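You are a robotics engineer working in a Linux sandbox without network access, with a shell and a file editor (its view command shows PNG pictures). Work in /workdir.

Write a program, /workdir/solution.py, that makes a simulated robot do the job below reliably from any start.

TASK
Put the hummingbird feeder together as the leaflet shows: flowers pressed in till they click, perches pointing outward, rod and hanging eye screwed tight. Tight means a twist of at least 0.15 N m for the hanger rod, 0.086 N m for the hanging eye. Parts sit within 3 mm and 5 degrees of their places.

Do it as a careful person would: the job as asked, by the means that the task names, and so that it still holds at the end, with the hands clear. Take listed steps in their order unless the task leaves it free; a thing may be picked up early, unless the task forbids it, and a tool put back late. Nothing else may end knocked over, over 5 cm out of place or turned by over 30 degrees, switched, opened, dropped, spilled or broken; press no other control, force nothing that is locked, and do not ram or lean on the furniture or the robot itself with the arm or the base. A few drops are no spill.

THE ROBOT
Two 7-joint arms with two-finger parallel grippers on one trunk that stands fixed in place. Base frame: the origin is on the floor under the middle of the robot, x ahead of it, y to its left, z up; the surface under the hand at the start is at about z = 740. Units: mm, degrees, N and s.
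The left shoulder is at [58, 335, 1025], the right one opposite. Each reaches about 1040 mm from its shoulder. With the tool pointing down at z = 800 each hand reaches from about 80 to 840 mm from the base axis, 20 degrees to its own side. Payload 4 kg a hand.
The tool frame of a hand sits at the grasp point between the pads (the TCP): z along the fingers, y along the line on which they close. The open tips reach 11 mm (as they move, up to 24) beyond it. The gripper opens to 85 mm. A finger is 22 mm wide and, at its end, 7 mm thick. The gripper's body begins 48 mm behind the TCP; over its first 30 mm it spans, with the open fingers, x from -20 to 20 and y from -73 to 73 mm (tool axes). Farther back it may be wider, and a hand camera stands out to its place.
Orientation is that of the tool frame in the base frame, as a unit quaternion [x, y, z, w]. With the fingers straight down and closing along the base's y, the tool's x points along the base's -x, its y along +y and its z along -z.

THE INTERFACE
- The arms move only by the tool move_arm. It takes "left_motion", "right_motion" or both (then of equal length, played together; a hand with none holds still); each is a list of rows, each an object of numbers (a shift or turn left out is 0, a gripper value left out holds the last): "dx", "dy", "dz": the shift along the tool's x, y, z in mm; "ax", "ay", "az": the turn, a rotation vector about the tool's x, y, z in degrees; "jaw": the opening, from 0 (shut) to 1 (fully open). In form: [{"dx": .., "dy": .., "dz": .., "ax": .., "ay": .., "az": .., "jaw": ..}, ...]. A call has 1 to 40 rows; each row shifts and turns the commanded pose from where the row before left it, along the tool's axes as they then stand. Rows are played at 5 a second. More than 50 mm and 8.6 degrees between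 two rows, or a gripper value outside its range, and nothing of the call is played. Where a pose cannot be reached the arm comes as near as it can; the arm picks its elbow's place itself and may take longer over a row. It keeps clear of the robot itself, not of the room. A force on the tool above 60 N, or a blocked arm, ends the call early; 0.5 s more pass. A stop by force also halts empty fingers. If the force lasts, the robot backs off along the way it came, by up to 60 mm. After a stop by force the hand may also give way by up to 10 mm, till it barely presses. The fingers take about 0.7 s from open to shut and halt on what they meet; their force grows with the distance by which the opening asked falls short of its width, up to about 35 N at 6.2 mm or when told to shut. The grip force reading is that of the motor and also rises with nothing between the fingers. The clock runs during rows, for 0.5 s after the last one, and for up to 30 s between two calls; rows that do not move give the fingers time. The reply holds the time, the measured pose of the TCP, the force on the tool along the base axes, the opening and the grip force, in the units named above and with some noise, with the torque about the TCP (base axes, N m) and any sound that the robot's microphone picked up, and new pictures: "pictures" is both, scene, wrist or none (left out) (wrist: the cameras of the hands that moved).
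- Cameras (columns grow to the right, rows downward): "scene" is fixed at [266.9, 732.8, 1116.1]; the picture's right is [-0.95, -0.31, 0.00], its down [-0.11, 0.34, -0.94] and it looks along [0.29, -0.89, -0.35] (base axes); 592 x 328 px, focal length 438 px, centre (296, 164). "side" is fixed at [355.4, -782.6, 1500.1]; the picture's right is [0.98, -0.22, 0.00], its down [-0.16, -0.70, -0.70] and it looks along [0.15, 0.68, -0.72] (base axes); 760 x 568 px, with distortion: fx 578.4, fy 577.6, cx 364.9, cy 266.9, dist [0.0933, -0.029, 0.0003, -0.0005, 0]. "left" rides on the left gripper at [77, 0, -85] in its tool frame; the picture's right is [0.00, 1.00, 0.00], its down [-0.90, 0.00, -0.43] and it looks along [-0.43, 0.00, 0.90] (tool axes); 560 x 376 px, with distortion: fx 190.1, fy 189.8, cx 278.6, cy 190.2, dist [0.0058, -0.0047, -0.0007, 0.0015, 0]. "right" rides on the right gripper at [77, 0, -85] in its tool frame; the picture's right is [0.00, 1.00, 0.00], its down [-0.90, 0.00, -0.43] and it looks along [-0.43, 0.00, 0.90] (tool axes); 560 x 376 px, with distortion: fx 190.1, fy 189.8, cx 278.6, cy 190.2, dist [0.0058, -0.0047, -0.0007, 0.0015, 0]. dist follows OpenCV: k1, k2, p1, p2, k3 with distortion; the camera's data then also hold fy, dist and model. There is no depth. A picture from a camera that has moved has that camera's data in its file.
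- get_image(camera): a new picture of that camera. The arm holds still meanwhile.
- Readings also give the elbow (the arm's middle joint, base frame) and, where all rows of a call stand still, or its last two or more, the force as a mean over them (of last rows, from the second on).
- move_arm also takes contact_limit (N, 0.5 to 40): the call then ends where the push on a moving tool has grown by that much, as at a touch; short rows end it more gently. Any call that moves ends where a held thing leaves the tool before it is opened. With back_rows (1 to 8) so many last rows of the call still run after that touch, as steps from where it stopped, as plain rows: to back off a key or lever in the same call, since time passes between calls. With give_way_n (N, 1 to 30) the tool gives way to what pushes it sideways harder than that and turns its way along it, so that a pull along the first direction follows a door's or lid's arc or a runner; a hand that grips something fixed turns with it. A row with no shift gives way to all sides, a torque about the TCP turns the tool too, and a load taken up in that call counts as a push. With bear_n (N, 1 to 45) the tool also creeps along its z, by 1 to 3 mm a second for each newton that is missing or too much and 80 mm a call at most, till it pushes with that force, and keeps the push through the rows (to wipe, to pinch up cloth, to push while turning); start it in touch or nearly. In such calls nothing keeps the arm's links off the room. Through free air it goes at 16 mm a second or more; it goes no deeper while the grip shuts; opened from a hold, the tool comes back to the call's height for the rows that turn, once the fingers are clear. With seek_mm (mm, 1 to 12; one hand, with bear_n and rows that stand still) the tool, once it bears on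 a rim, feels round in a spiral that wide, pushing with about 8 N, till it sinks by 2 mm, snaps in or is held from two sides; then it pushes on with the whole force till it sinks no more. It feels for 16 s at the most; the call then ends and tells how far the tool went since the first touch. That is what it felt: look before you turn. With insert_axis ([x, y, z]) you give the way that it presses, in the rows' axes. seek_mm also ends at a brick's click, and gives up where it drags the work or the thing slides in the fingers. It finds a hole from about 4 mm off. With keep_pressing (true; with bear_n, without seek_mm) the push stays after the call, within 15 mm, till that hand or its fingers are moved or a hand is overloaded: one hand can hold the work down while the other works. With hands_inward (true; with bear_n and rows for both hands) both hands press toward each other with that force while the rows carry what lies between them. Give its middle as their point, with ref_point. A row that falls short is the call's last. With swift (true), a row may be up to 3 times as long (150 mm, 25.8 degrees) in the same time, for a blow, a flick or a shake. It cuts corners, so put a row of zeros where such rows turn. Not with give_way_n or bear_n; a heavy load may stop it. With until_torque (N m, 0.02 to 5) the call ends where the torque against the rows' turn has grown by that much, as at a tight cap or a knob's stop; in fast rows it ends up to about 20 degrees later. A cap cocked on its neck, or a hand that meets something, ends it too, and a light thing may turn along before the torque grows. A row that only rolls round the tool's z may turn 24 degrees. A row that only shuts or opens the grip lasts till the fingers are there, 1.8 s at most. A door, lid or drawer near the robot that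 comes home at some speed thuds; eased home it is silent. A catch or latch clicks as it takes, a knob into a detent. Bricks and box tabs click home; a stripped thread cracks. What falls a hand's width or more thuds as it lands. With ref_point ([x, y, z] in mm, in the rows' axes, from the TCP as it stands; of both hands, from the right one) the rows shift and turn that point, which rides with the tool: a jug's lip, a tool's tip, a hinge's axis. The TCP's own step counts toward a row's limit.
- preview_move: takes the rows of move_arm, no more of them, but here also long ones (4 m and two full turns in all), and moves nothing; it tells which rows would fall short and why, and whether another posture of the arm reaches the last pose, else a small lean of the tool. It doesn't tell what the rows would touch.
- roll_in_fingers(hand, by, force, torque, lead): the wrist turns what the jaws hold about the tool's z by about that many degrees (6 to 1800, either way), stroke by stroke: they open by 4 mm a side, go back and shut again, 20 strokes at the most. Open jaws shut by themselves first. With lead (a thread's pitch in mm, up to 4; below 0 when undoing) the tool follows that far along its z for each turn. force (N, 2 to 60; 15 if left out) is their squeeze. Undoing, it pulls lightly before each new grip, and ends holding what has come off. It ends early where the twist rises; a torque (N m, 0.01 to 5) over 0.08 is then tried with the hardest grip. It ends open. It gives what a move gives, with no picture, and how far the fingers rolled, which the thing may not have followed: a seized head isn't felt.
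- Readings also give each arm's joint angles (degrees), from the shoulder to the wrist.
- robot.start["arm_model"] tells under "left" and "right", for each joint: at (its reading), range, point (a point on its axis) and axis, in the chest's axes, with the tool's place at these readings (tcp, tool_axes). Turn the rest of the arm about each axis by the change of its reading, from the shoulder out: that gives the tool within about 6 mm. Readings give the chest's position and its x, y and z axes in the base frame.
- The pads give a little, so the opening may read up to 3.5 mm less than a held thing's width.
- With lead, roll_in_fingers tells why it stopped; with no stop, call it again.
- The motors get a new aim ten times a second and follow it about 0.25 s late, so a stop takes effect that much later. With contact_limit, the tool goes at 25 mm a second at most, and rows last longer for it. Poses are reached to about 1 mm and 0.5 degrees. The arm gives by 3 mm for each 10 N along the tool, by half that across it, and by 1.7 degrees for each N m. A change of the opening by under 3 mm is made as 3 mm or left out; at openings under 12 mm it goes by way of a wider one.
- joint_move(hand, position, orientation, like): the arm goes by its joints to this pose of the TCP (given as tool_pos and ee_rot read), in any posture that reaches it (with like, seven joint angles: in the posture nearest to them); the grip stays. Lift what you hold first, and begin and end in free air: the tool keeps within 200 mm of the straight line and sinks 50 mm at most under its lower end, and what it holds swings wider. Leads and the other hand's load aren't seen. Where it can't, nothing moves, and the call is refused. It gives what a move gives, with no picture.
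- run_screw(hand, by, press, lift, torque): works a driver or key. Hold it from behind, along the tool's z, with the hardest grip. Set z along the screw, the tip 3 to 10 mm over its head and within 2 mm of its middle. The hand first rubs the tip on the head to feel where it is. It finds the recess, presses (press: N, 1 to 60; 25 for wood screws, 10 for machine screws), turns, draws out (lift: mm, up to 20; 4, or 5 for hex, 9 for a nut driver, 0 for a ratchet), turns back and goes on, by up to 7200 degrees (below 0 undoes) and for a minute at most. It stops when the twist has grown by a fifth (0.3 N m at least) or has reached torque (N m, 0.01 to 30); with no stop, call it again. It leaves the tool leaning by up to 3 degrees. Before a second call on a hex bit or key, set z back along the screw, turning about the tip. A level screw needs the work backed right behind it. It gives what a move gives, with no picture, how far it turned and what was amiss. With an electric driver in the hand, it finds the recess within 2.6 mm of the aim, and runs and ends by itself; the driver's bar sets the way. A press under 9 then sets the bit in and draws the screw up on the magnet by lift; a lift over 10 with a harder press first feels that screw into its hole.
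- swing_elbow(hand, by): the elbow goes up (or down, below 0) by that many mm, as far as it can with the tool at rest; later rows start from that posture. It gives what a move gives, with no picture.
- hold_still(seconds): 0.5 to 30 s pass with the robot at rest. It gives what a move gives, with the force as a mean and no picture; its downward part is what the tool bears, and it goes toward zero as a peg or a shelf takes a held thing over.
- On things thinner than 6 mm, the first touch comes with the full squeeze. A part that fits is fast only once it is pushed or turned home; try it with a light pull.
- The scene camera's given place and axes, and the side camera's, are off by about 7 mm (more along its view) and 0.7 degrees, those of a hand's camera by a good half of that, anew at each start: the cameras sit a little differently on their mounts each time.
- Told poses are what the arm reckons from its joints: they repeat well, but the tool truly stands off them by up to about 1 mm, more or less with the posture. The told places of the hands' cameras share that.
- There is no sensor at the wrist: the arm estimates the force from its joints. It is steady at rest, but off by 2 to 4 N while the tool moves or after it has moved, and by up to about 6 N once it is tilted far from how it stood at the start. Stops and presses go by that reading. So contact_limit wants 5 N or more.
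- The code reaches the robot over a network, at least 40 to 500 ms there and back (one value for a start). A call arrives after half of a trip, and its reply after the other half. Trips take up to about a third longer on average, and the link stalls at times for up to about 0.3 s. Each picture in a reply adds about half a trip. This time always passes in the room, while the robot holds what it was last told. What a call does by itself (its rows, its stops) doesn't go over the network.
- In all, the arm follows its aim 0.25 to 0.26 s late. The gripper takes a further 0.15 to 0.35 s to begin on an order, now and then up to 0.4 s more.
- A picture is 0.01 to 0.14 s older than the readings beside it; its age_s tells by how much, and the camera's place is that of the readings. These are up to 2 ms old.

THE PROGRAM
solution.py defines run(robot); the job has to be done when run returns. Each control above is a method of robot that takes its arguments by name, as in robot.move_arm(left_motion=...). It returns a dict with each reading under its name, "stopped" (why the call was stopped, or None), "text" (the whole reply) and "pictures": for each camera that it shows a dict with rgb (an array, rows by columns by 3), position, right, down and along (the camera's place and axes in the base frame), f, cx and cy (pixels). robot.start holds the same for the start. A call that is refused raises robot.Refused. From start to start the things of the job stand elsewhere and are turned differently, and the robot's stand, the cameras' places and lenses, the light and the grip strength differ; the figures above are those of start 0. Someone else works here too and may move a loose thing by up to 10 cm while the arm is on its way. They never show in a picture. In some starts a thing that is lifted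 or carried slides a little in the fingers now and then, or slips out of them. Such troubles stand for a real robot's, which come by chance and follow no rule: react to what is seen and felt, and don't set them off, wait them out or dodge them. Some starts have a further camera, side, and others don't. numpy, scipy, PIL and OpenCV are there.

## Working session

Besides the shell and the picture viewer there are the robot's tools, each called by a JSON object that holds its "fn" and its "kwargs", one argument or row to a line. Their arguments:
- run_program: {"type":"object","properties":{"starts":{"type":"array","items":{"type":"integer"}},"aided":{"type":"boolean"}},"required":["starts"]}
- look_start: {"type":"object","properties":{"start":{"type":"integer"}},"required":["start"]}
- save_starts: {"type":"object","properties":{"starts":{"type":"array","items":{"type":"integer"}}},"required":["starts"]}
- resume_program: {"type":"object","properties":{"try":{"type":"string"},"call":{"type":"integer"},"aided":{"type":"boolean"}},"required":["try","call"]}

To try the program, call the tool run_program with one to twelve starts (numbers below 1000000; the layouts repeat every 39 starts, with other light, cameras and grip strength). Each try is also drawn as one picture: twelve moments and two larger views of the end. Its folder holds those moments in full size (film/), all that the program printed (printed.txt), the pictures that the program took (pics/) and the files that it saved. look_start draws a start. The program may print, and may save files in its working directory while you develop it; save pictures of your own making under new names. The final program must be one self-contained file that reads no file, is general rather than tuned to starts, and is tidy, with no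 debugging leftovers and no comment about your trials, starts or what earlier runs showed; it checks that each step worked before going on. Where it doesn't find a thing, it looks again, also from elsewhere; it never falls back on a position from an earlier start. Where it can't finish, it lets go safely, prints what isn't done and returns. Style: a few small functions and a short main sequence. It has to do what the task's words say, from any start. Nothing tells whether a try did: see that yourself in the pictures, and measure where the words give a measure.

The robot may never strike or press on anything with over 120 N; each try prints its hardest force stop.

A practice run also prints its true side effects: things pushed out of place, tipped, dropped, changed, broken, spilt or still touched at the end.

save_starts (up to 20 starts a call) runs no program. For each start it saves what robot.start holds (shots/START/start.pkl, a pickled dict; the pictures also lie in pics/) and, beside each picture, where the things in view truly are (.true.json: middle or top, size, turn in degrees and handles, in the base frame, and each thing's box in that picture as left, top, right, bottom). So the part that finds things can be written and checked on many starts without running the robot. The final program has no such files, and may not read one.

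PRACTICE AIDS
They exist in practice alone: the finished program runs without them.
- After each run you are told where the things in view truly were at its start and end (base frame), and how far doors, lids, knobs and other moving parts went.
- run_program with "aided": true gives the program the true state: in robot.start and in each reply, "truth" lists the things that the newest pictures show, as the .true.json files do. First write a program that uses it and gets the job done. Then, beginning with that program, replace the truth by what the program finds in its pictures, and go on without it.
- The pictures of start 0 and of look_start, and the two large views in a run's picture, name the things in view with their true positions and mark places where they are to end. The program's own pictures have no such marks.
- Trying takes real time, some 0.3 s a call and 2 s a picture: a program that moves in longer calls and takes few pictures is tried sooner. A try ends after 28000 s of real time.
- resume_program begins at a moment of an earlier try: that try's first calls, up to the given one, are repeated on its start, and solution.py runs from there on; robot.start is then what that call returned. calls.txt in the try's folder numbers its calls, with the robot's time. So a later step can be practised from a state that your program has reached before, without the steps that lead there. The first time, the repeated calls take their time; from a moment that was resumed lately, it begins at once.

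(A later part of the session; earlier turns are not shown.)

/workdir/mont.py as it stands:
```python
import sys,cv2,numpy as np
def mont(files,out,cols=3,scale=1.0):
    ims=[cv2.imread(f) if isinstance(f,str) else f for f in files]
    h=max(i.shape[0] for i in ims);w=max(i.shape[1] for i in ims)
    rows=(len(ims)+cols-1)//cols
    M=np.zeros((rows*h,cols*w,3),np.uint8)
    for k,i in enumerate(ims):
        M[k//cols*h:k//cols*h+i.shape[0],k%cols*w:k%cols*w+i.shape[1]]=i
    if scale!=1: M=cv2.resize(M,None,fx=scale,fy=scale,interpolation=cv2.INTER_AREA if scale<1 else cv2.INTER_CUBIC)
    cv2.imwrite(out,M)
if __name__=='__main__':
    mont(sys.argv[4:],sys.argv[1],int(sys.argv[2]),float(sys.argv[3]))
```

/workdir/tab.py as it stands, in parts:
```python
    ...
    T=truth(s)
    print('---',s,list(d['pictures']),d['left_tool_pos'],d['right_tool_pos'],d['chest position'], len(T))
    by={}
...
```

{"fn": "run_program", "kwargs": {
  "starts": [2],
  "aided": true
}}

```text
start 2: the program ran to its end; ended at 149 s after 71 calls; force stops 0; side effects: none; picture: runs/005_start2/film.png
truly, at the start (base frame, mm): nectar bowl middle [633.0, 68.0, 778.0], turned -89.0 degrees; feeder cover middle [489.0, 252.0, 754.0], turned -16.0 degrees; green perch middle [496.0, 4.0, 748.0], turned 166.0 degrees; green perch middle [583.0, -419.0, 748.0], turned -92.0 degrees; green perch middle [421.0, -480.0, 748.0], turned 173.0 degrees; green perch middle [582.0, -305.0, 748.0], turned 88.0 degrees; sealing washer middle [496.0, 420.0, 744.0], turned 87.0 degrees; ant moat middle [564.0, 515.0, 755.0], turned -111.0 degrees; feeder flower middle [355.0, -116.0, 750.0], turned -19.0 degrees; feeder flower middle [464.0, -96.0, 750.0], turned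 -14.0 degrees; feeder flower middle [667.0, -279.0, 750.0], turned -1.0 degrees; feeder flower middle [620.0, -208.0, 750.0], turned -136.0 degrees; hanger rod middle [720.0, 235.0, 804.0], turned -83.0 degrees; hanging eye middle [564.0, -69.0, 752.0], turned -164.0 degrees; feeder leaflet middle [886.0, -48.0, 873.0], turned -89.0 degrees
truly, at the end (base frame, mm): nectar bowl middle [633.0, 68.0, 778.0], turned -89.0 degrees; feeder cover middle [489.0, 252.0, 754.0], turned -16.0 degrees; green perch middle [496.0, 4.0, 748.0], turned 166.0 degrees; green perch middle [583.0, -419.0, 748.0], turned -92.0 degrees; green perch middle [421.0, -480.0, 748.0], turned 173.0 degrees; green perch middle [582.0, -305.0, 748.0], turned 88.0 degrees; sealing washer middle [496.0, 420.0, 744.0], turned 87.0 degrees; ant moat middle [564.0, 515.0, 755.0], turned -111.0 degrees; feeder flower middle [355.0, -116.0, 750.0], turned -19.0 degrees; feeder flower middle [464.0, -96.0, 750.0], turned -14.0 degrees; feeder flower middle [667.0, -279.0, 750.0], turned -1.0 degrees; feeder flower middle [620.0, -208.0, 750.0], turned -136.0 degrees; hanger rod middle [720.0, 235.0, 804.0], turned -83.0 degrees; hanging eye middle [564.0, -69.0, 752.0], turned -164.0 degrees; feeder leaflet middle [886.0, -48.0, 873.0], turned -89.0 degrees
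 go [496. -26. 781.] err [ -1.3  25.1 122.3] ang 8.60 f [ 1.   1.6 -0.3] gap 85.1 t=97.0
PIC perch top -90
left go [496.   4. 950.] err [ -2.   -5.6 -44. ] ang 8.14 f [ 1.   1.5 -0.2] gap 85.1 t=98.2
left go [496.  -40.6 950. ] err [ -4.2  30.1 -33. ] ang 34.22 f [-0.4  1.9 -0.5] gap 85.1 t=99.6
left go [496.  -40.6 779.3] err [ -4.1  23.1 100.4] ang 25.64 f [1.8 0.3 0.3] gap 85.1 t=100.9
PIC perch side -90
left go [496.  -40.6 950. ] err [ -4.3  22.1 -66.9] ang 24.11 f [ 0.8  0.4 -1.2] gap 85.1 t=102.2
left go [539.9  -3.7 950. ] err [ 0.5  0.4 -1.4] ang 0.17 f [ 2.  -0.1  1.3] gap 85.1 t=105.0
left go [539.9  -3.7 779.3] err [-0.3 -0.3  0.9] ang 0.24 f [ 2.4 -1.4  1.7] gap 85.1 t=107.4
PIC perch side -10
left go [539.9  -3.7 950. ] err [-0.8  0.2 -1.3] ang 0.24 f [ 2.4 -0.2  0.2] gap 85.1 t=110.0
left go [464. -96. 950.] err [1.6 0.7 1. ] ang 0.11 f [ 2.4  0.7 -0.2] gap 85.1 t=112.7
left go [494. -96. 785.] err [-0.6 -0.7  0.1] ang 0.16 f [0.3 2.2 0.1] gap 85.1 t=115.1
PIC flower top 0
left go [464. -96. 950.] err [ 0.4  0.9 -0.9] ang 0.16 f [ 1.2  1.4 -0.4] gap 85.1 t=117.7
left go [ 486.3 -134.6  950. ] err [-0.9 -0.8  0.8] ang 0.31 f [ 2.3 -0.6  0.6] gap 85.1 t=121.3
left go [ 486.3 -134.6  779.3] err [ 0.2  0.2 -0.3] ang 0.28 f [ 2.2 -0.5  2.3] gap 85.1 t=122.9
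PIC flower side -60
left go [ 486.3 -134.6  950. ] err [ 0.3  0.3 -0.5] ang 0.19 f [ 1.  -1.8  0. ] gap 85.1 t=125.5
left go [564. -69. 950.] err [ 0.7 -1.2  0.9] ang 0.43 f [ 0.4  0.2 -0.3] gap 85.1 t=129.0
left go [594. -69. 789.] err [-0.2 -0.3  0.5] ang 0.40 f [0.5 1.3 1.1] gap 85.1 t=130.7
PIC eye top 0
left go [564. -69. 950.] err [  8.9   1.2 -50.8] ang 28.31 f [-0.1  1.1  0.5] gap 85.1 t=133.8
left go [564. -99. 789.] err [  8.7  30.9 108.9] ang 28.41 f [0.4 1.  0. ] gap 85.1 t=134.9
PIC eye top -90
left go [564. -69. 950.] err [  8.5   0.7 -52.1] ang 28.31 f [ 0.1  1.  -0.2] gap 85.1 t=136.1
left go [616.7 -83.1 950. ] err [0.1 0.5 0. ] ang 0.29 f [ 1.9 -0.6  0.8] gap 85.1 t=138.7
left go [616.7 -83.1 779.3] err [-0.6 -0.1 -0.8] ang 0.20 f [ 3.1 -0.3 -0.5] gap 85.1 t=140.3
PIC eye side -15
left go [616.7 -83.1 950. ] err [ 0.1 -0.2 -0.7] ang 0.32 f [ 2.3 -1.7  0.3] gap 85.1 t=142.8
left go [ 579.2 -110.9  950. ] err [-0.3  0.3  0.4] ang 0.31 f [ 0.4 -0.1  1.3] gap 85.1 t=145.9
left go [ 579.2 -110.9  779.3] err [-0.  -0.5  0.2] ang 0.08 f [ 0.6 -1.5  1.8] gap 85.1 t=147.5
PIC eye side -70
left go [ 579.2 -110.9  950. ] err [-1.2  0.3  0.2] ang 0.22 f [ 1.1 -1.7 -1. ] gap 85.1 t=149.3
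```

```bash
cd /workdir; ls runs; grep -E "PIC|STOP" runs/005*/printed.txt | tr '\n' ';'; ls runs/005*/pics/*png
```

```text
002_start1
004_start2
005_start2
PIC cover top 90;PIC cover top 0;PIC cover top -90;PIC cover top -170;PIC cover side -90;PIC cover side -60;PIC washer top 0;PIC washer side -10;PIC moat top 0;PIC moat side 0;PIC rod side -60;PIC rod side -60;PIC bowl top 0;PIC bowl top -90;PIC bowl side -20;PIC perch top 0;PIC perch top -90;PIC perch side -90;PIC perch side -10;PIC flower top 0;PIC flower side -60;PIC eye top 0;PIC eye top -90;PIC eye side -15;PIC eye side -70;runs/005_start2/pics/000_left.png
runs/005_start2/pics/000_right.png
runs/005_start2/pics/000_scene.png
runs/005_start2/pics/000_side.png
runs/005_start2/pics/004_left.png
runs/005_start2/pics/007_left.png
runs/005_start2/pics/010_left.png
runs/005_start2/pics/012_left.png
runs/005_start2/pics/016_left.png
runs/005_start2/pics/019_left.png
runs/005_start2/pics/023_left.png
runs/005_start2/pics/027_left.png
runs/005_start2/pics/031_left.png
runs/005_start2/pics/035_left.png
runs/005_start2/pics/040_left.png
runs/005_start2/pics/043_left.png
runs/005_start2/pics/049_left.png
runs/005_start2/pics/051_left.png
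runs/005_start2/pics/056_left.png
runs/005_start2/pics/060_left.png
runs/005_start2/pics/063_left.png
runs/005_start2/pics/066_left.png
runs/005_start2/pics/070_left.png
runs/005_start2/pics/074_left.png
runs/005_start2/pics/079_left.png
runs/005_start2/pics/083_left.png
runs/005_start2/pics/085_left.png
runs/005_start2/pics/089_left.png
runs/005_start2/pics/093_left.png
```

```bash
cd /workdir; python3 -c "
import cv2,numpy as np
from mont import mont
def g(n): 
    i=cv2.imread('runs/005_start2/pics/%03d_left.png'%n).astype(float); return np.clip((i/255)**0.8*255*1.1,0,255).astype(np.uint8)
mont([g(n)[0:280,100:460] for n in [4,7,16,19,31,35]],'v/a.png',3,1.8)
mont([g(n)[0:330,170:390] for n in [40,43,49,56]],'v/b.png',4,2.2)
mont([g(n)[110:270,190:370] for n in [27,60,70,74,79,83,89,93]],'v/c.png',4,2.7)
"
```

```text
(no output)
```

View /workdir/v/a.png

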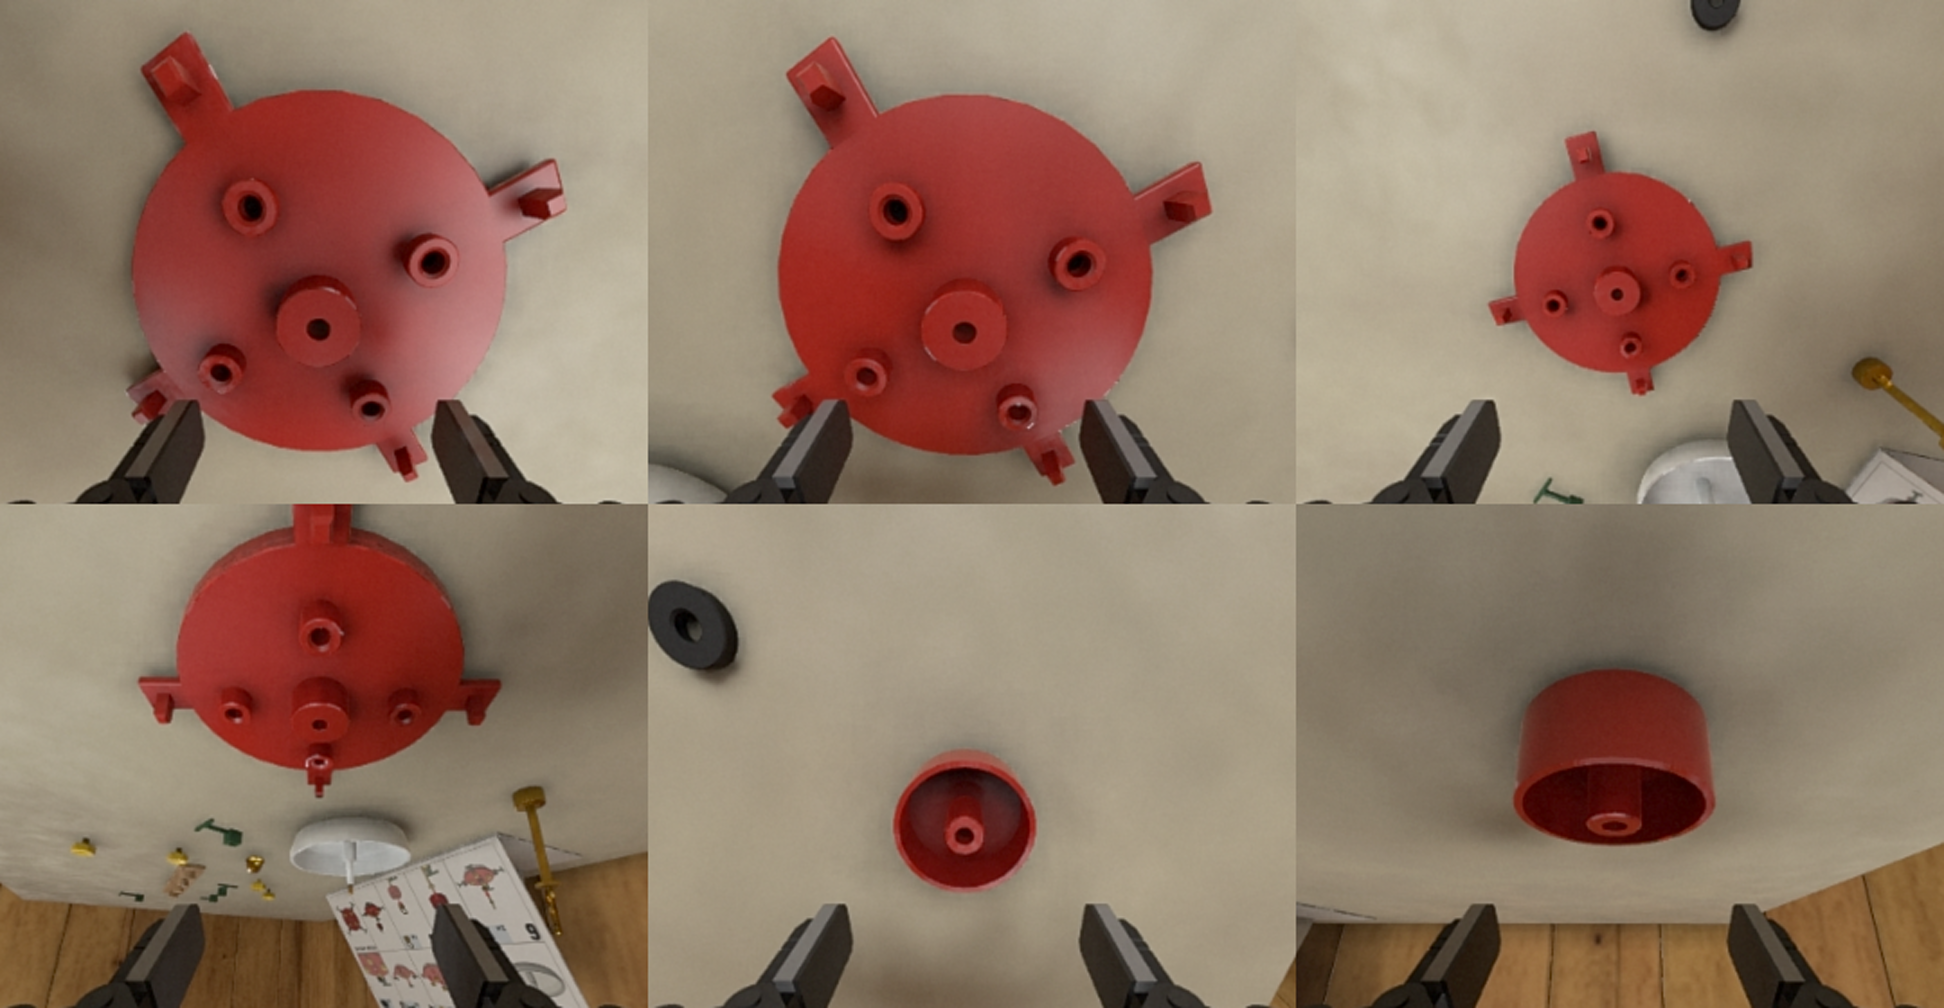

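View /workdir/v/b.png

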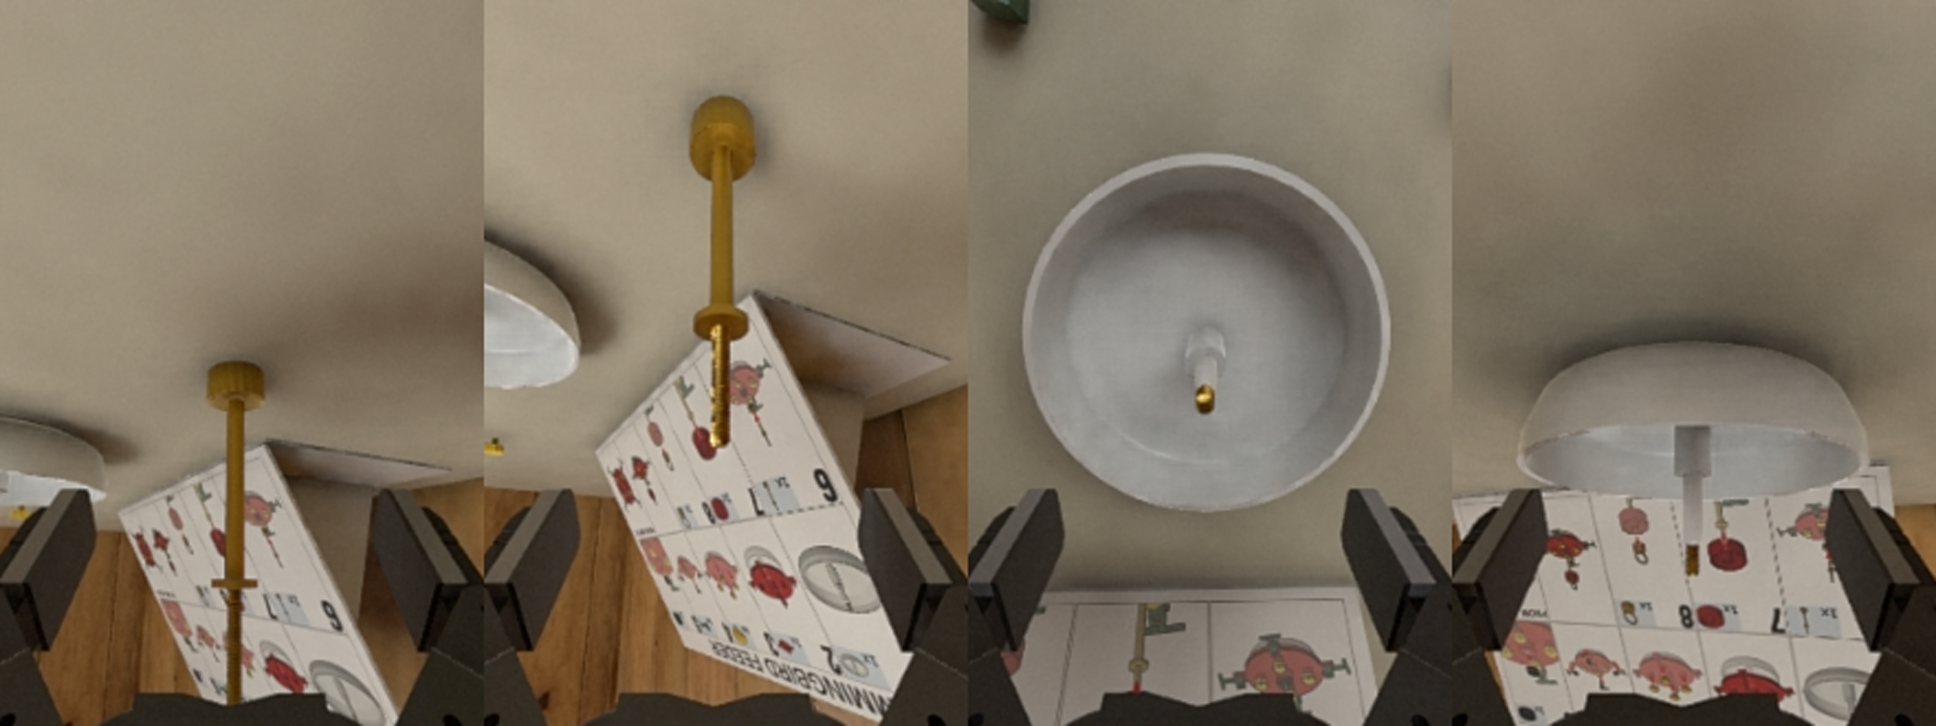

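View /workdir/v/c.png

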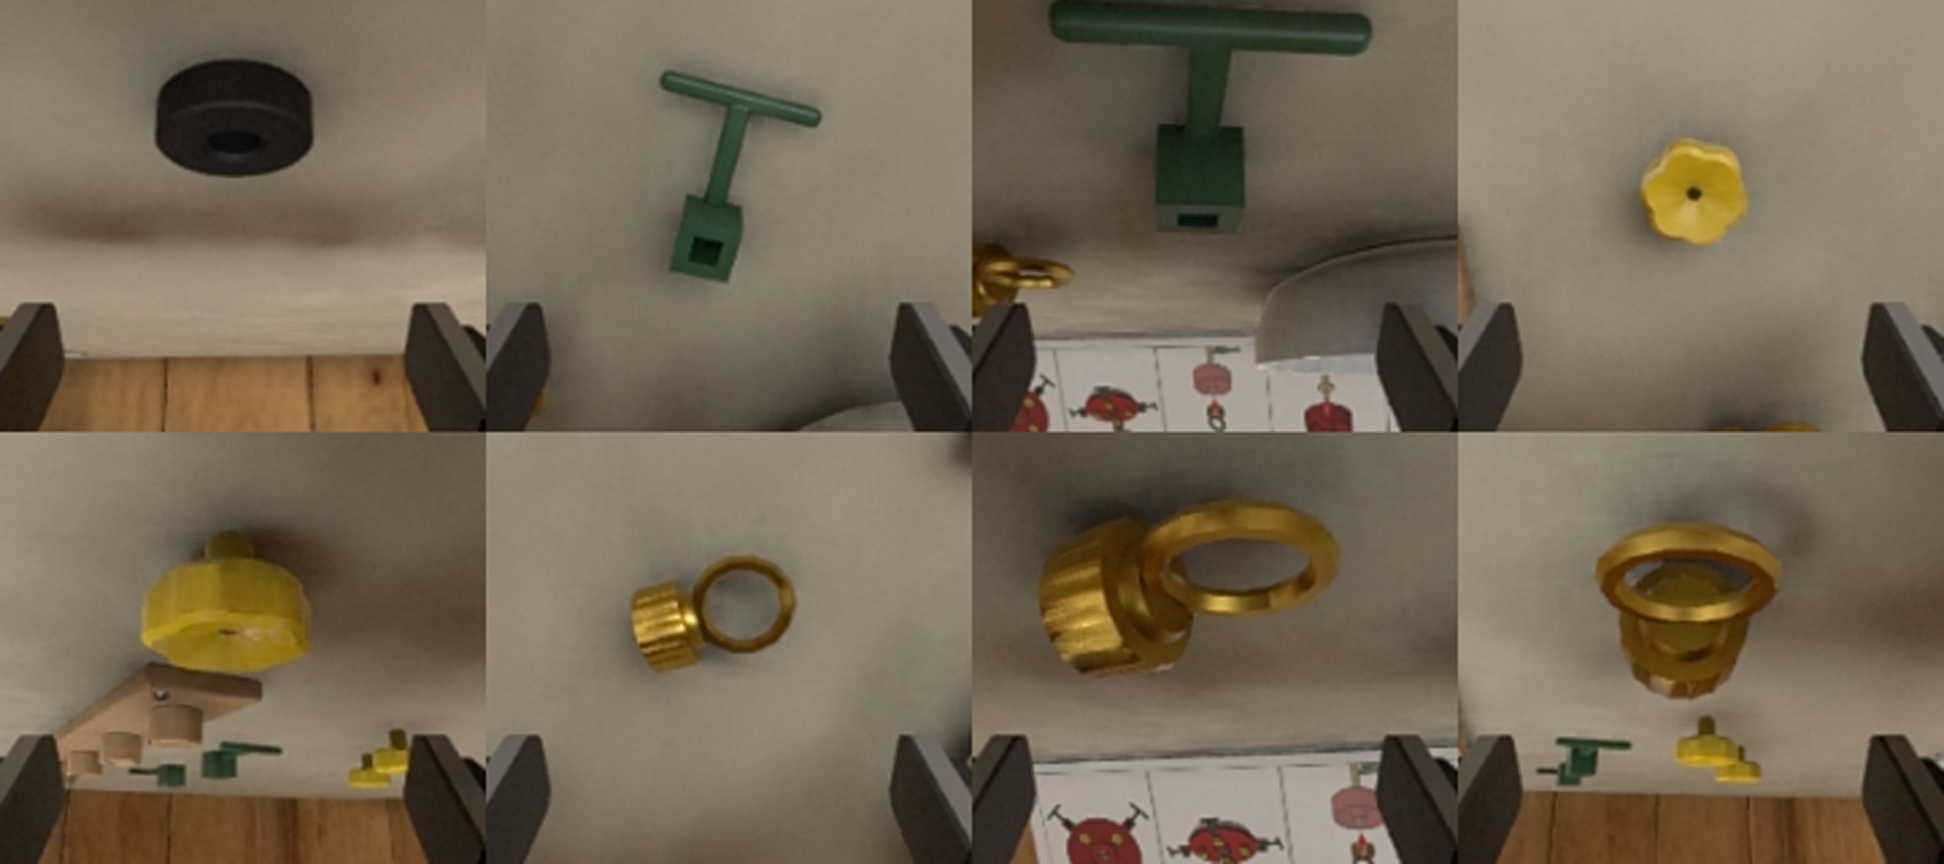

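```bash
cd /workdir; cat > t3.py <<'E'
import pickle,numpy as np,cv2
from mont import mont
for s in range(0,39,3):
    d=pickle.load(open(f'shots/{s}/start.pkl','rb'))
    for c in('left','right'):
        p=d['pictures'][c]; im=p['rgb']
        g=im.astype(float); nz=np.median(np.abs(g[20:200]-cv2.GaussianBlur(g,(0,0),2)[20:200]),axis=(0,1))*1.48
        print(s,c,p['f'],p['cx'],p['cy'],p.get('fy'),p.get('dist'),im.shape,np.median(im[20:200,150:400].reshape(-1,3),0),nz.round(1))
E
python3 t3.py; python3 mont.py v/a.png 4 0.85 shots/{1,3,5,8,9,11,14,15,18,19,24,29,36,37,38,31}/pics/000_right.png
```

```text
0 left 190.1 278.6 190.2 189.8 [ 0.0058 -0.0047 -0.0007  0.0015  0.    ] (376, 560, 3) [136. 130. 117.] [0.9 0.9 0.9]
0 right 190.1 278.6 190.2 189.8 [ 0.0058 -0.0047 -0.0007  0.0015  0.    ] (376, 560, 3) [150. 143. 127.] [2.1 2.1 2.1]
3 left 190.1 278.6 190.2 189.8 [ 0.0058 -0.0047 -0.0007  0.0015  0.    ] (376, 560, 3) [161. 145. 119.] [1.1 1.  1. ]
3 right 190.1 278.6 190.2 189.8 [ 0.0058 -0.0047 -0.0007  0.0015  0.    ] (376, 560, 3) [129. 121. 104.] [2.4 2.4 2.4]
6 left 190.1 278.6 190.2 189.8 [ 0.0058 -0.0047 -0.0007  0.0015  0.    ] (376, 560, 3) [173. 160. 143.] [1.3 1.3 1.2]
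6 right 190.1 278.6 190.2 189.8 [ 0.0058 -0.0047 -0.0007  0.0015  0.    ] (376, 560, 3) [149. 139. 126.] [1.6 1.5 1.5]
9 left 190.1 278.6 190.2 189.8 [ 0.0058 -0.0047 -0.0007  0.0015  0.    ] (376, 560, 3) [128. 116.  99.] [1.5 1.5 1.5]
9 right 190.1 278.6 190.2 189.8 [ 0.0058 -0.0047 -0.0007  0.0015  0.    ] (376, 560, 3) [139. 130. 113.] [1.6 1.6 1.6]
12 left 190.1 278.6 190.2 189.8 [ 0.0058 -0.0047 -0.0007  0.0015  0.    ] (376, 560, 3) [142. 129. 106.] [1.5 1.5 1.4]
12 right 190.1 278.6 190.2 189.8 [ 0.0058 -0.0047 -0.0007  0.0015  0.    ] (376, 560, 3) [127. 115.  94.] [1.5 1.5 1.5]
15 left 190.1 278.6 190.2 189.8 [ 0.0058 -0.0047 -0.0007  0.0015  0.    ] (376, 560, 3) [150. 141. 120.] [1.9 1.9 1.9]
15 right 190.1 278.6 190.2 189.8 [ 0.0058 -0.0047 -0.0007  0.0015  0.    ] (376, 560, 3) [175. 155. 125.] [0.9 0.9 0.9]
18 left 190.1 278.6 190.2 189.8 [ 0.0058 -0.0047 -0.0007  0.0015  0.    ] (376, 560, 3) [178. 169. 149.] [0.9 0.9 0.9]
18 right 190.1 278.6 190.2 189.8 [ 0.0058 -0.0047 -0.0007  0.0015  0.    ] (376, 560, 3) [163. 160. 141.] [0.9 0.9 1. ]
21 left 190.1 278.6 190.2 189.8 [ 0.0058 -0.0047 -0.0007  0.0015  0.    ] (376, 560, 3) [138. 129. 111.] [1.3 1.3 1.3]
21 right 190.1 278.6 190.2 189.8 [ 0.0058 -0.0047 -0.0007  0.0015  0.    ] (376, 560, 3) [124. 113.  93.] [2. 2. 2.]
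24 left 190.1 278.6 190.2 189.8 [ 0.0058 -0.0047 -0.0007  0.0015  0.    ] (376, 560, 3) [198. 171. 137.] [1.3 1.3 1.3]
24 right 190.1 278.6 190.2 189.8 [ 0.0058 -0.0047 -0.0007  0.0015  0.    ] (376, 560, 3) [175. 154. 126.] [1.6 1.6 1.6]
27 left 190.1 278.6 190.2 189.8 [ 0.0058 -0.0047 -0.0007  0.0015  0.    ] (376, 560, 3) [145. 130. 107.] [1.1 1.1 1.1]
27 right 190.1 278.6 190.2 189.8 [ 0.0058 -0.0047 -0.0007  0.0015  0.    ] (376, 560, 3) [137. 127. 105.] [1.3 1.3 1.3]
30 left 190.1 278.6 190.2 189.8 [ 0.0058 -0.0047 -0.0007  0.0015  0.    ] (376, 560, 3) [165. 153. 128.] [1.6 1.5 1.5]
30 right 190.1 278.6 190.2 189.8 [ 0.0058 -0.0047 -0.0007  0.0015  0.    ] (376, 560, 3) [177. 166. 141.] [1.5 1.5 1.5]
33 left 190.1 278.6 190.2 189.8 [ 0.0058 -0.0047 -0.0007  0.0015  0.    ] (376, 560, 3) [174. 155. 129.] [2.3 2.3 2.3]
33 right 190.1 278.6 190.2 189.8 [ 0.0058 -0.0047 -0.0007  0.0015  0.    ] (376, 560, 3) [209. 185. 154.] [1.8 1.8 1.8]
36 left 190.1 278.6 190.2 189.8 [ 0.0058 -0.0047 -0.0007  0.0015  0.    ] (376, 560, 3) [165. 157. 134.] [1. 1. 1.]
36 right 190.1 278.6 190.2 189.8 [ 0.0058 -0.0047 -0.0007  0.0015  0.    ] (376, 560, 3) [150. 134. 112.] [0.9 0.9 0.8]
```

View /workdir/v/a.png

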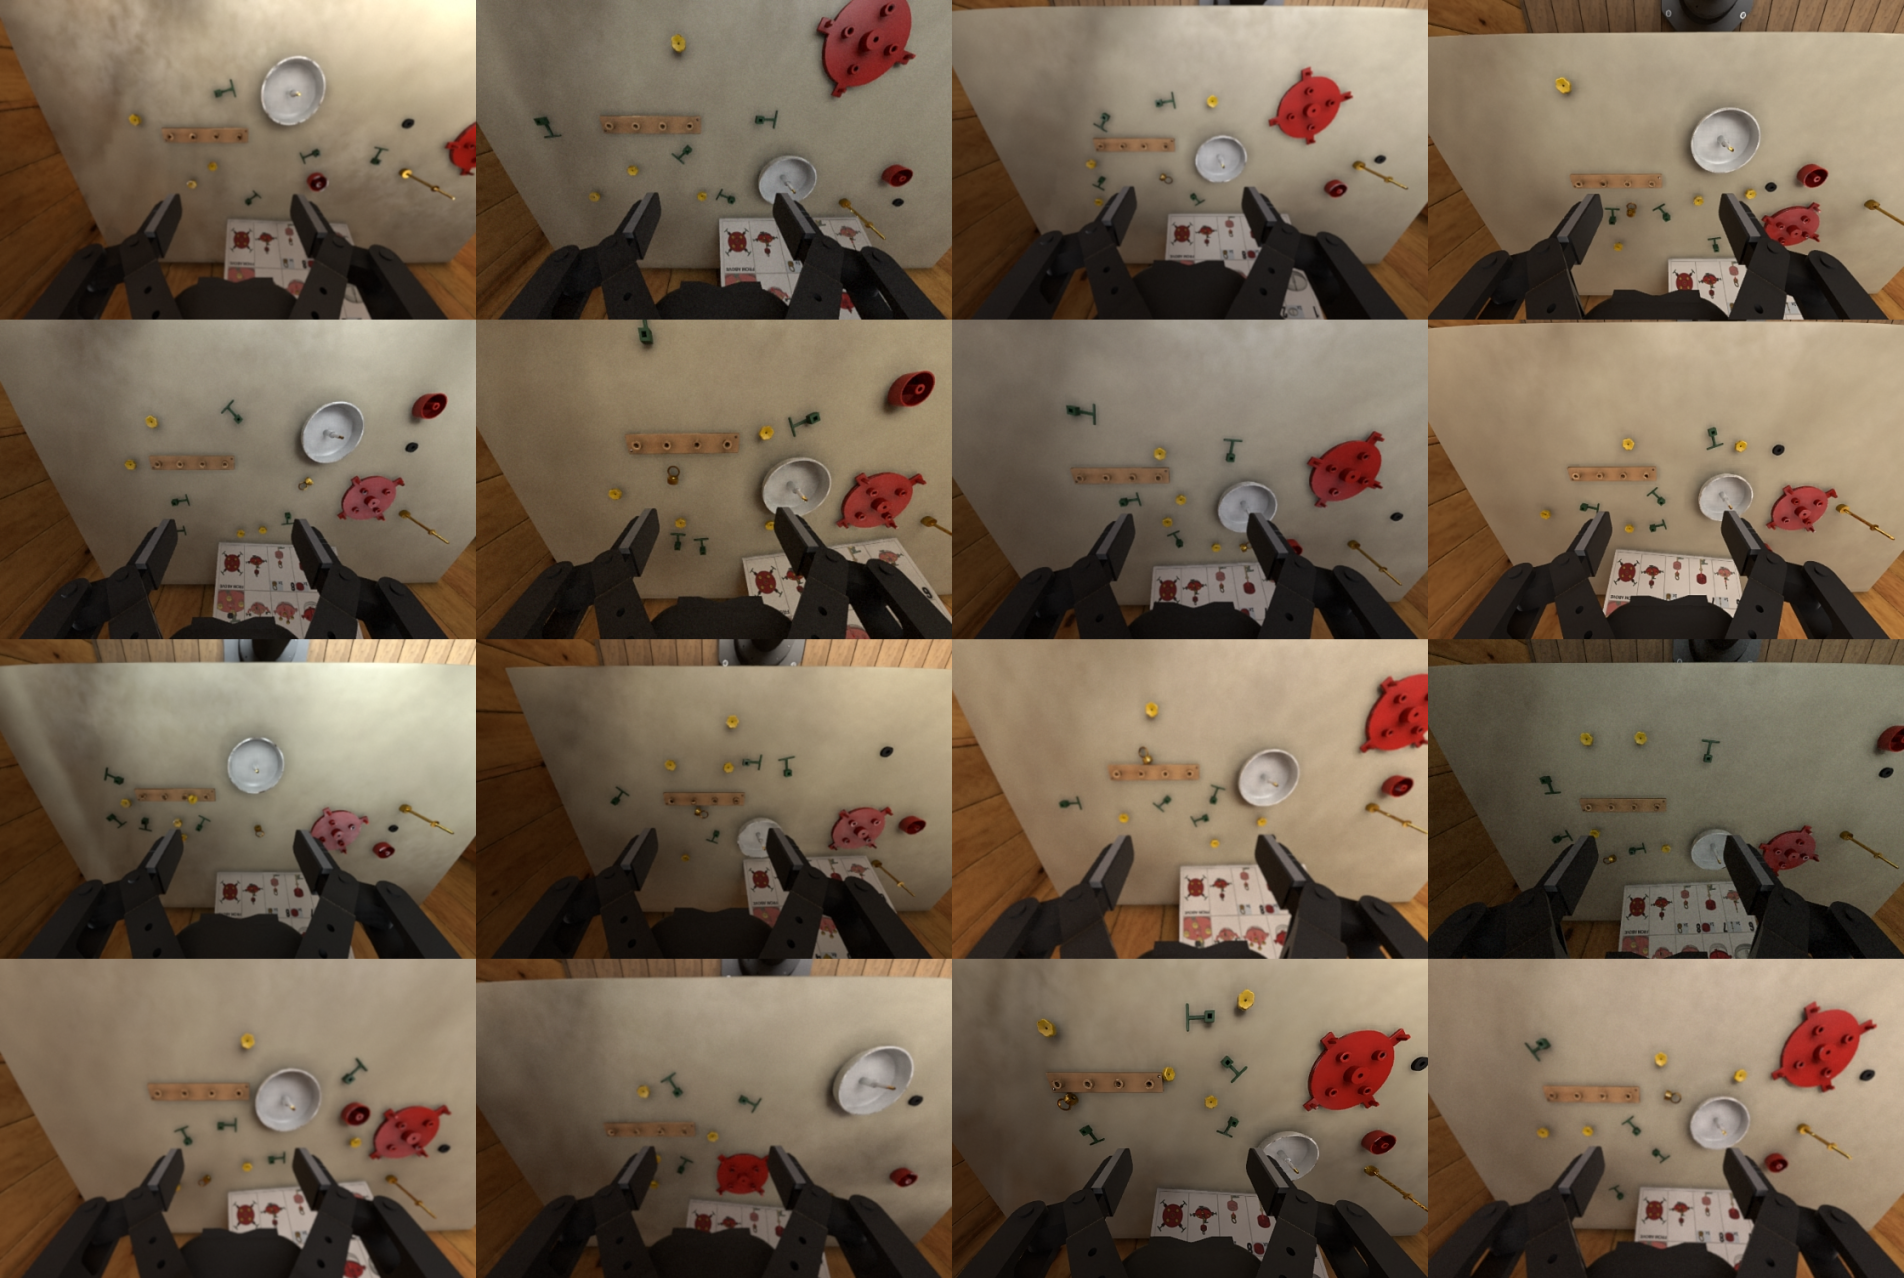

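```bash
cd /workdir; cat > dev.py <<'E'
import json,cv2,numpy as np,glob
from scipy.spatial.transform import Rotation as Rot
def loadpic(f):
    d=json.load(open(f[:-4]+'.json')); d['rgb']=cv2.imread(f)[:,:,::-1].copy(); return d
E
cat > m1.py <<'E'
# calibrate the left camera of run 005 on hand-free features, then overlay
from dev import *
from scipy.optimize import least_squares
from scipy import ndimage as ndi
def cam(d,fix):
    R=np.array([d['right'],d['down'],d['along']]).T; R=Rot.from_matrix(R).as_matrix()
    return np.array(d['position'])+R@fix[:3], R@Rot.from_rotvec(fix[3:]/100).as_matrix()
def proj(d,fix,X):
    p,R=cam(d,fix); c=(X-p)@R; x,y=c[...,0]/c[...,2],c[...,1]/c[...,2]
    k1,k2,p1,p2,k3=d['dist']; r=x*x+y*y; s=1+k1*r+k2*r*r
    return np.stack([d['f']*(x*s+2*p1*x*y+p2*(r+2*x*x))+d['cx'],d['fy']*(y*s+p1*(r+2*y*y)+2*p2*x*y)+d['cy']],-1)
def ring(r,z,n=48,c=(0,0)):
    a=np.arange(n)*2*np.pi/n; return np.c_[c[0]+r*np.cos(a),c[1]+r*np.sin(a),np.full(n,z*1.)]
def cyl(r,z0,z1,c=(0,0),n=48,r1=None): return np.r_[ring(r,z0,n,c),ring(r if r1 is None else r1,z1,n,c)]
def box(x0,x1,y0,y1,z0,z1): return np.array([[x,y,z] for x in(x0,x1) for y in(y0,y1) for z in(z0,z1)],float)
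def Rz(a): return Rot.from_euler('z',a,degrees=True).as_matrix()
def outline(d,fix,pieces,step=1.5):
    S=4; m=np.zeros((376*S,560*S),np.uint8); out=[]; off=0
    for P in pieces:
        uv=proj(d,fix,P); idx=cv2.convexHull(uv.astype('f4'),returnPoints=False)[:,0]
        h=uv[idx]; cv2.fillConvexPoly(m,np.round(((h+.5)*S-.5)*16).astype('i4'),1,shift=4)
        e=np.roll(h,-1,0)-h; L=np.linalg.norm(e,axis=1); cum=np.r_[0,np.cumsum(L)]
        s=np.arange(step/2,cum[-1],step); k=np.searchsorted(cum,s)-1; w=(s-cum[k])/L[k]
        out.append(np.c_[idx[k]+off,np.roll(idx,-1)[k]+off,w,h[k]+e[k]*w[:,None],e[k,1]/L[k],-e[k,0]/L[k]]); off+=len(P)
    o=np.concatenate(out); ok=np.ones(len(o),bool)
    for t in(1,2.5):
        q=np.round((o[:,3:5]+t*o[:,5:7]+.5)*S-.5).astype(int); ins=(q[:,0]>20)&(q[:,0]<560*S-20)&(q[:,1]>20)&(q[:,1]<376*S-20)
        ok&=ins; ok[ok]&=m[q[ok,1],q[ok,0]]==0
    return o[ok]
def edges(d,o,chan,reach):
    t=np.arange(-reach,reach+.01,.25); q=o[:,None,3:5]+t[None,:,None]*o[:,None,5:7]
    f=lambda q:ndi.map_coordinates(chan,[q[...,1],q[...,0]],order=3,prefilter=False,mode='nearest')
    g=f(q-.5*o[:,None,5:7])-f(q+.5*o[:,None,5:7]); k=np.clip(g.argmax(1),1,len(t)-2); i=np.arange(len(o))
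    a,b,c=g[i,k-1],g[i,k],g[i,k+1]; dt=np.clip(.5*(a-c)/np.minimum(a-2*b+c,-1e-6),-1,1)*.25
    return o[:,3:5]+(t[k]+dt)[:,None]*o[:,5:7], b
def chan(d,kind):
    r,g,b=d['rgb'].astype(float).transpose(2,0,1)
    return {'red':r-1.1*g,'green':-(r+g+b)/3,'dark':-(r+g+b)/3,'yellow':.4*(r+g)-b,'white':b*1.2-r*.6}[kind]
def fitall(items,P,free,fixfree,reaches=(6,4,2.5,1.5,1.5),minedge=6):
    """items: (pic,kind,modelfn(P)->pieces)"""
    names=free+(['c0','c1','c2','c3','c4','c5'] if fixfree else [])
    fx=lambda P:np.array([P['c%d'%i] for i in range(6)])
    for reach in reaches:
        D=[]
        for d,kind,fn in items:
            o=outline(d,fx(P),fn(P)); e,st=edges(d,o,chan(d,kind),reach)
            lum=ndi.minimum_filter(d['rgb'].max(2),7)[e[:,1].astype(int).clip(0,375),e[:,0].astype(int).clip(0,559)]
            ok=(st>minedge)&~((e[:,1]>215)&(lum<70))
            D.append((d,fn,o[ok],e[ok]))
        def res(x,split=False):
            Q={**P,**dict(zip(names,x))}; out=[]
            for d,fn,o,e in D:
                uv=proj(d,fx(Q),np.concatenate(fn(Q))); u=uv[o[:,0].astype(int)]*(1-o[:,2:3])+uv[o[:,1].astype(int)]*o[:,2:3]
                out.append(((u-e)*o[:,5:7]).sum(1))
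            return out if split else np.r_[np.concatenate(out),(x-x0)*.03]
        x0=np.array([P[n] for n in names],float)
        s=least_squares(res,x0,loss='cauchy',f_scale=max(.3,reach/5),max_nfev=15); P={**P,**dict(zip(names,s.x))}
    print({n:round(float(P[n]),2) for n in names},[(len(r),round(float(np.median(abs(r))),2)) for r in res(s.x,True)])
    return P
def show(items,P,out,S=5,extra=None,cols=3):
    from mont import mont
    ims=[]
    for d,kind,fn in items:
        fix=np.array([P['c%d'%i] for i in range(6)]); o=outline(d,fix,fn(P),.7)
        x0,y0=np.maximum(o[:,3:5].min(0).astype(int)-8,0); x1,y1=o[:,3:5].max(0).astype(int)+8
        s=min(10,640/max(x1-x0,y1-y0))
        im=cv2.resize((255*(d['rgb'][y0:y1,x0:x1,::-1]/255)**.7).astype('u1'),None,fx=s,fy=s,interpolation=cv2.INTER_CUBIC)
        for u in o[:,3:5]: cv2.circle(im,tuple(np.round((u-[x0,y0]+.5)*s-.5).astype(int)),1,(255,255,0),-1)
        if extra:
            for u in proj(d,fix,extra(P)): cv2.circle(im,tuple(np.round((u-[x0,y0]+.5)*s-.5).astype(int)),1,(0,255,0),-1)
        ims.append(im)
    mont(ims,out,cols)
def pic(n): return loadpic('runs/005_start2/pics/%03d_left.png'%n)
def place(pieces,x,y,yaw=0,z=740): return [p@Rz(yaw).T+[x,y,z] for p in pieces]
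def cover(P):
    L=[cyl(P['R'],P['zb'],P['zt'],n=96),cyl(P['hr'],P['zt'],29)]
    for k in range(4):
        L+=[b@Rz(90*k).T for b in(box(60,P['tr'],-P['tw'],P['tw'],P['t0'],P['t1']),box(P['pr']-P['pw'],P['pr']+P['pw'],-P['pw'],P['pw'],P['t1'],P['pz']))]
    return place(L,P['x'],P['y'],P['yaw'])
def moat(P): return place([cyl(P['mr'],0,30)],P['mx'],P['my'])
def washer(P): return place([cyl(P['wr'],0,8)],P['wx'],P['wy'])
if __name__=='__main__':
    P=dict(c0=0,c1=0,c2=0,c3=0,c4=0,c5=0,x=489,y=252,yaw=29,R=70,zb=0,zt=11,hr=15,tr=100,tw=9,t0=6,t1=11,pr=91,pw=3.5,pz=24,mr=27,mx=564,my=515,wr=13,wx=496,wy=420)
    items=[(pic(n),'red',cover) for n in(4,7,10,12,16,19)]
    P=fitall(items,P,['x','y','yaw','R'],True,(12,10,8,6,4))
    items+=[(pic(n),'red',moat) for n in(31,35)]+[(pic(n),'dark',washer) for n in(23,27)]
    P=fitall(items,P,['x','y','yaw','R','zt','zb','tr','tw','t0','t1','pr','pw','pz','mr','mx','my','wr','wx','wy'],True,(8,6,4,3,2,1.5,1.5))
    json.dump(P,open('P.json','w'))
    show([items[i] for i in(0,3,5,6,7,9)],P,'v/a.png')
E
time python3 m1.py
```

```text
{'x': 489.52, 'y': 251.84, 'yaw': 28.92, 'R': 76.6, 'c0': 0.57, 'c1': 0.13, 'c2': -9.62, 'c3': -0.39, 'c4': 0.33, 'c5': 0.64} [(565, 0.34), (562, 0.33), (338, 0.39), (333, 0.38), (345, 0.41), (396, 0.62)]
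{'x': 489.48, 'y': 251.83, 'yaw': 29.24, 'R': 75.35, 'zt': 10.56, 'zb': 0.6, 'tr': 97.99, 'tw': 9.52, 't0': 6.03, 't1': 10.5, 'pr': 86.5, 'pw': 3.25, 'pz': 25.84, 'mr': 25.92, 'mx': 563.45, 'my': 514.71, 'wr': 12.69, 'wx': 496.86, 'wy': 419.82, 'c0': 0.64, 'c1': -0.34, 'c2': -6.61, 'c3': -0.33, 'c4': 0.38, 'c5': 0.24} [(565, 0.13), (557, 0.14), (332, 0.11), (327, 0.11), (338, 0.12), (396, 0.13), (168, 0.1), (92, 0.69), (82, 0.07), (114, 0.38)]
real	0m11.480s
user	0m18.631s
sys	0m0.513s
```

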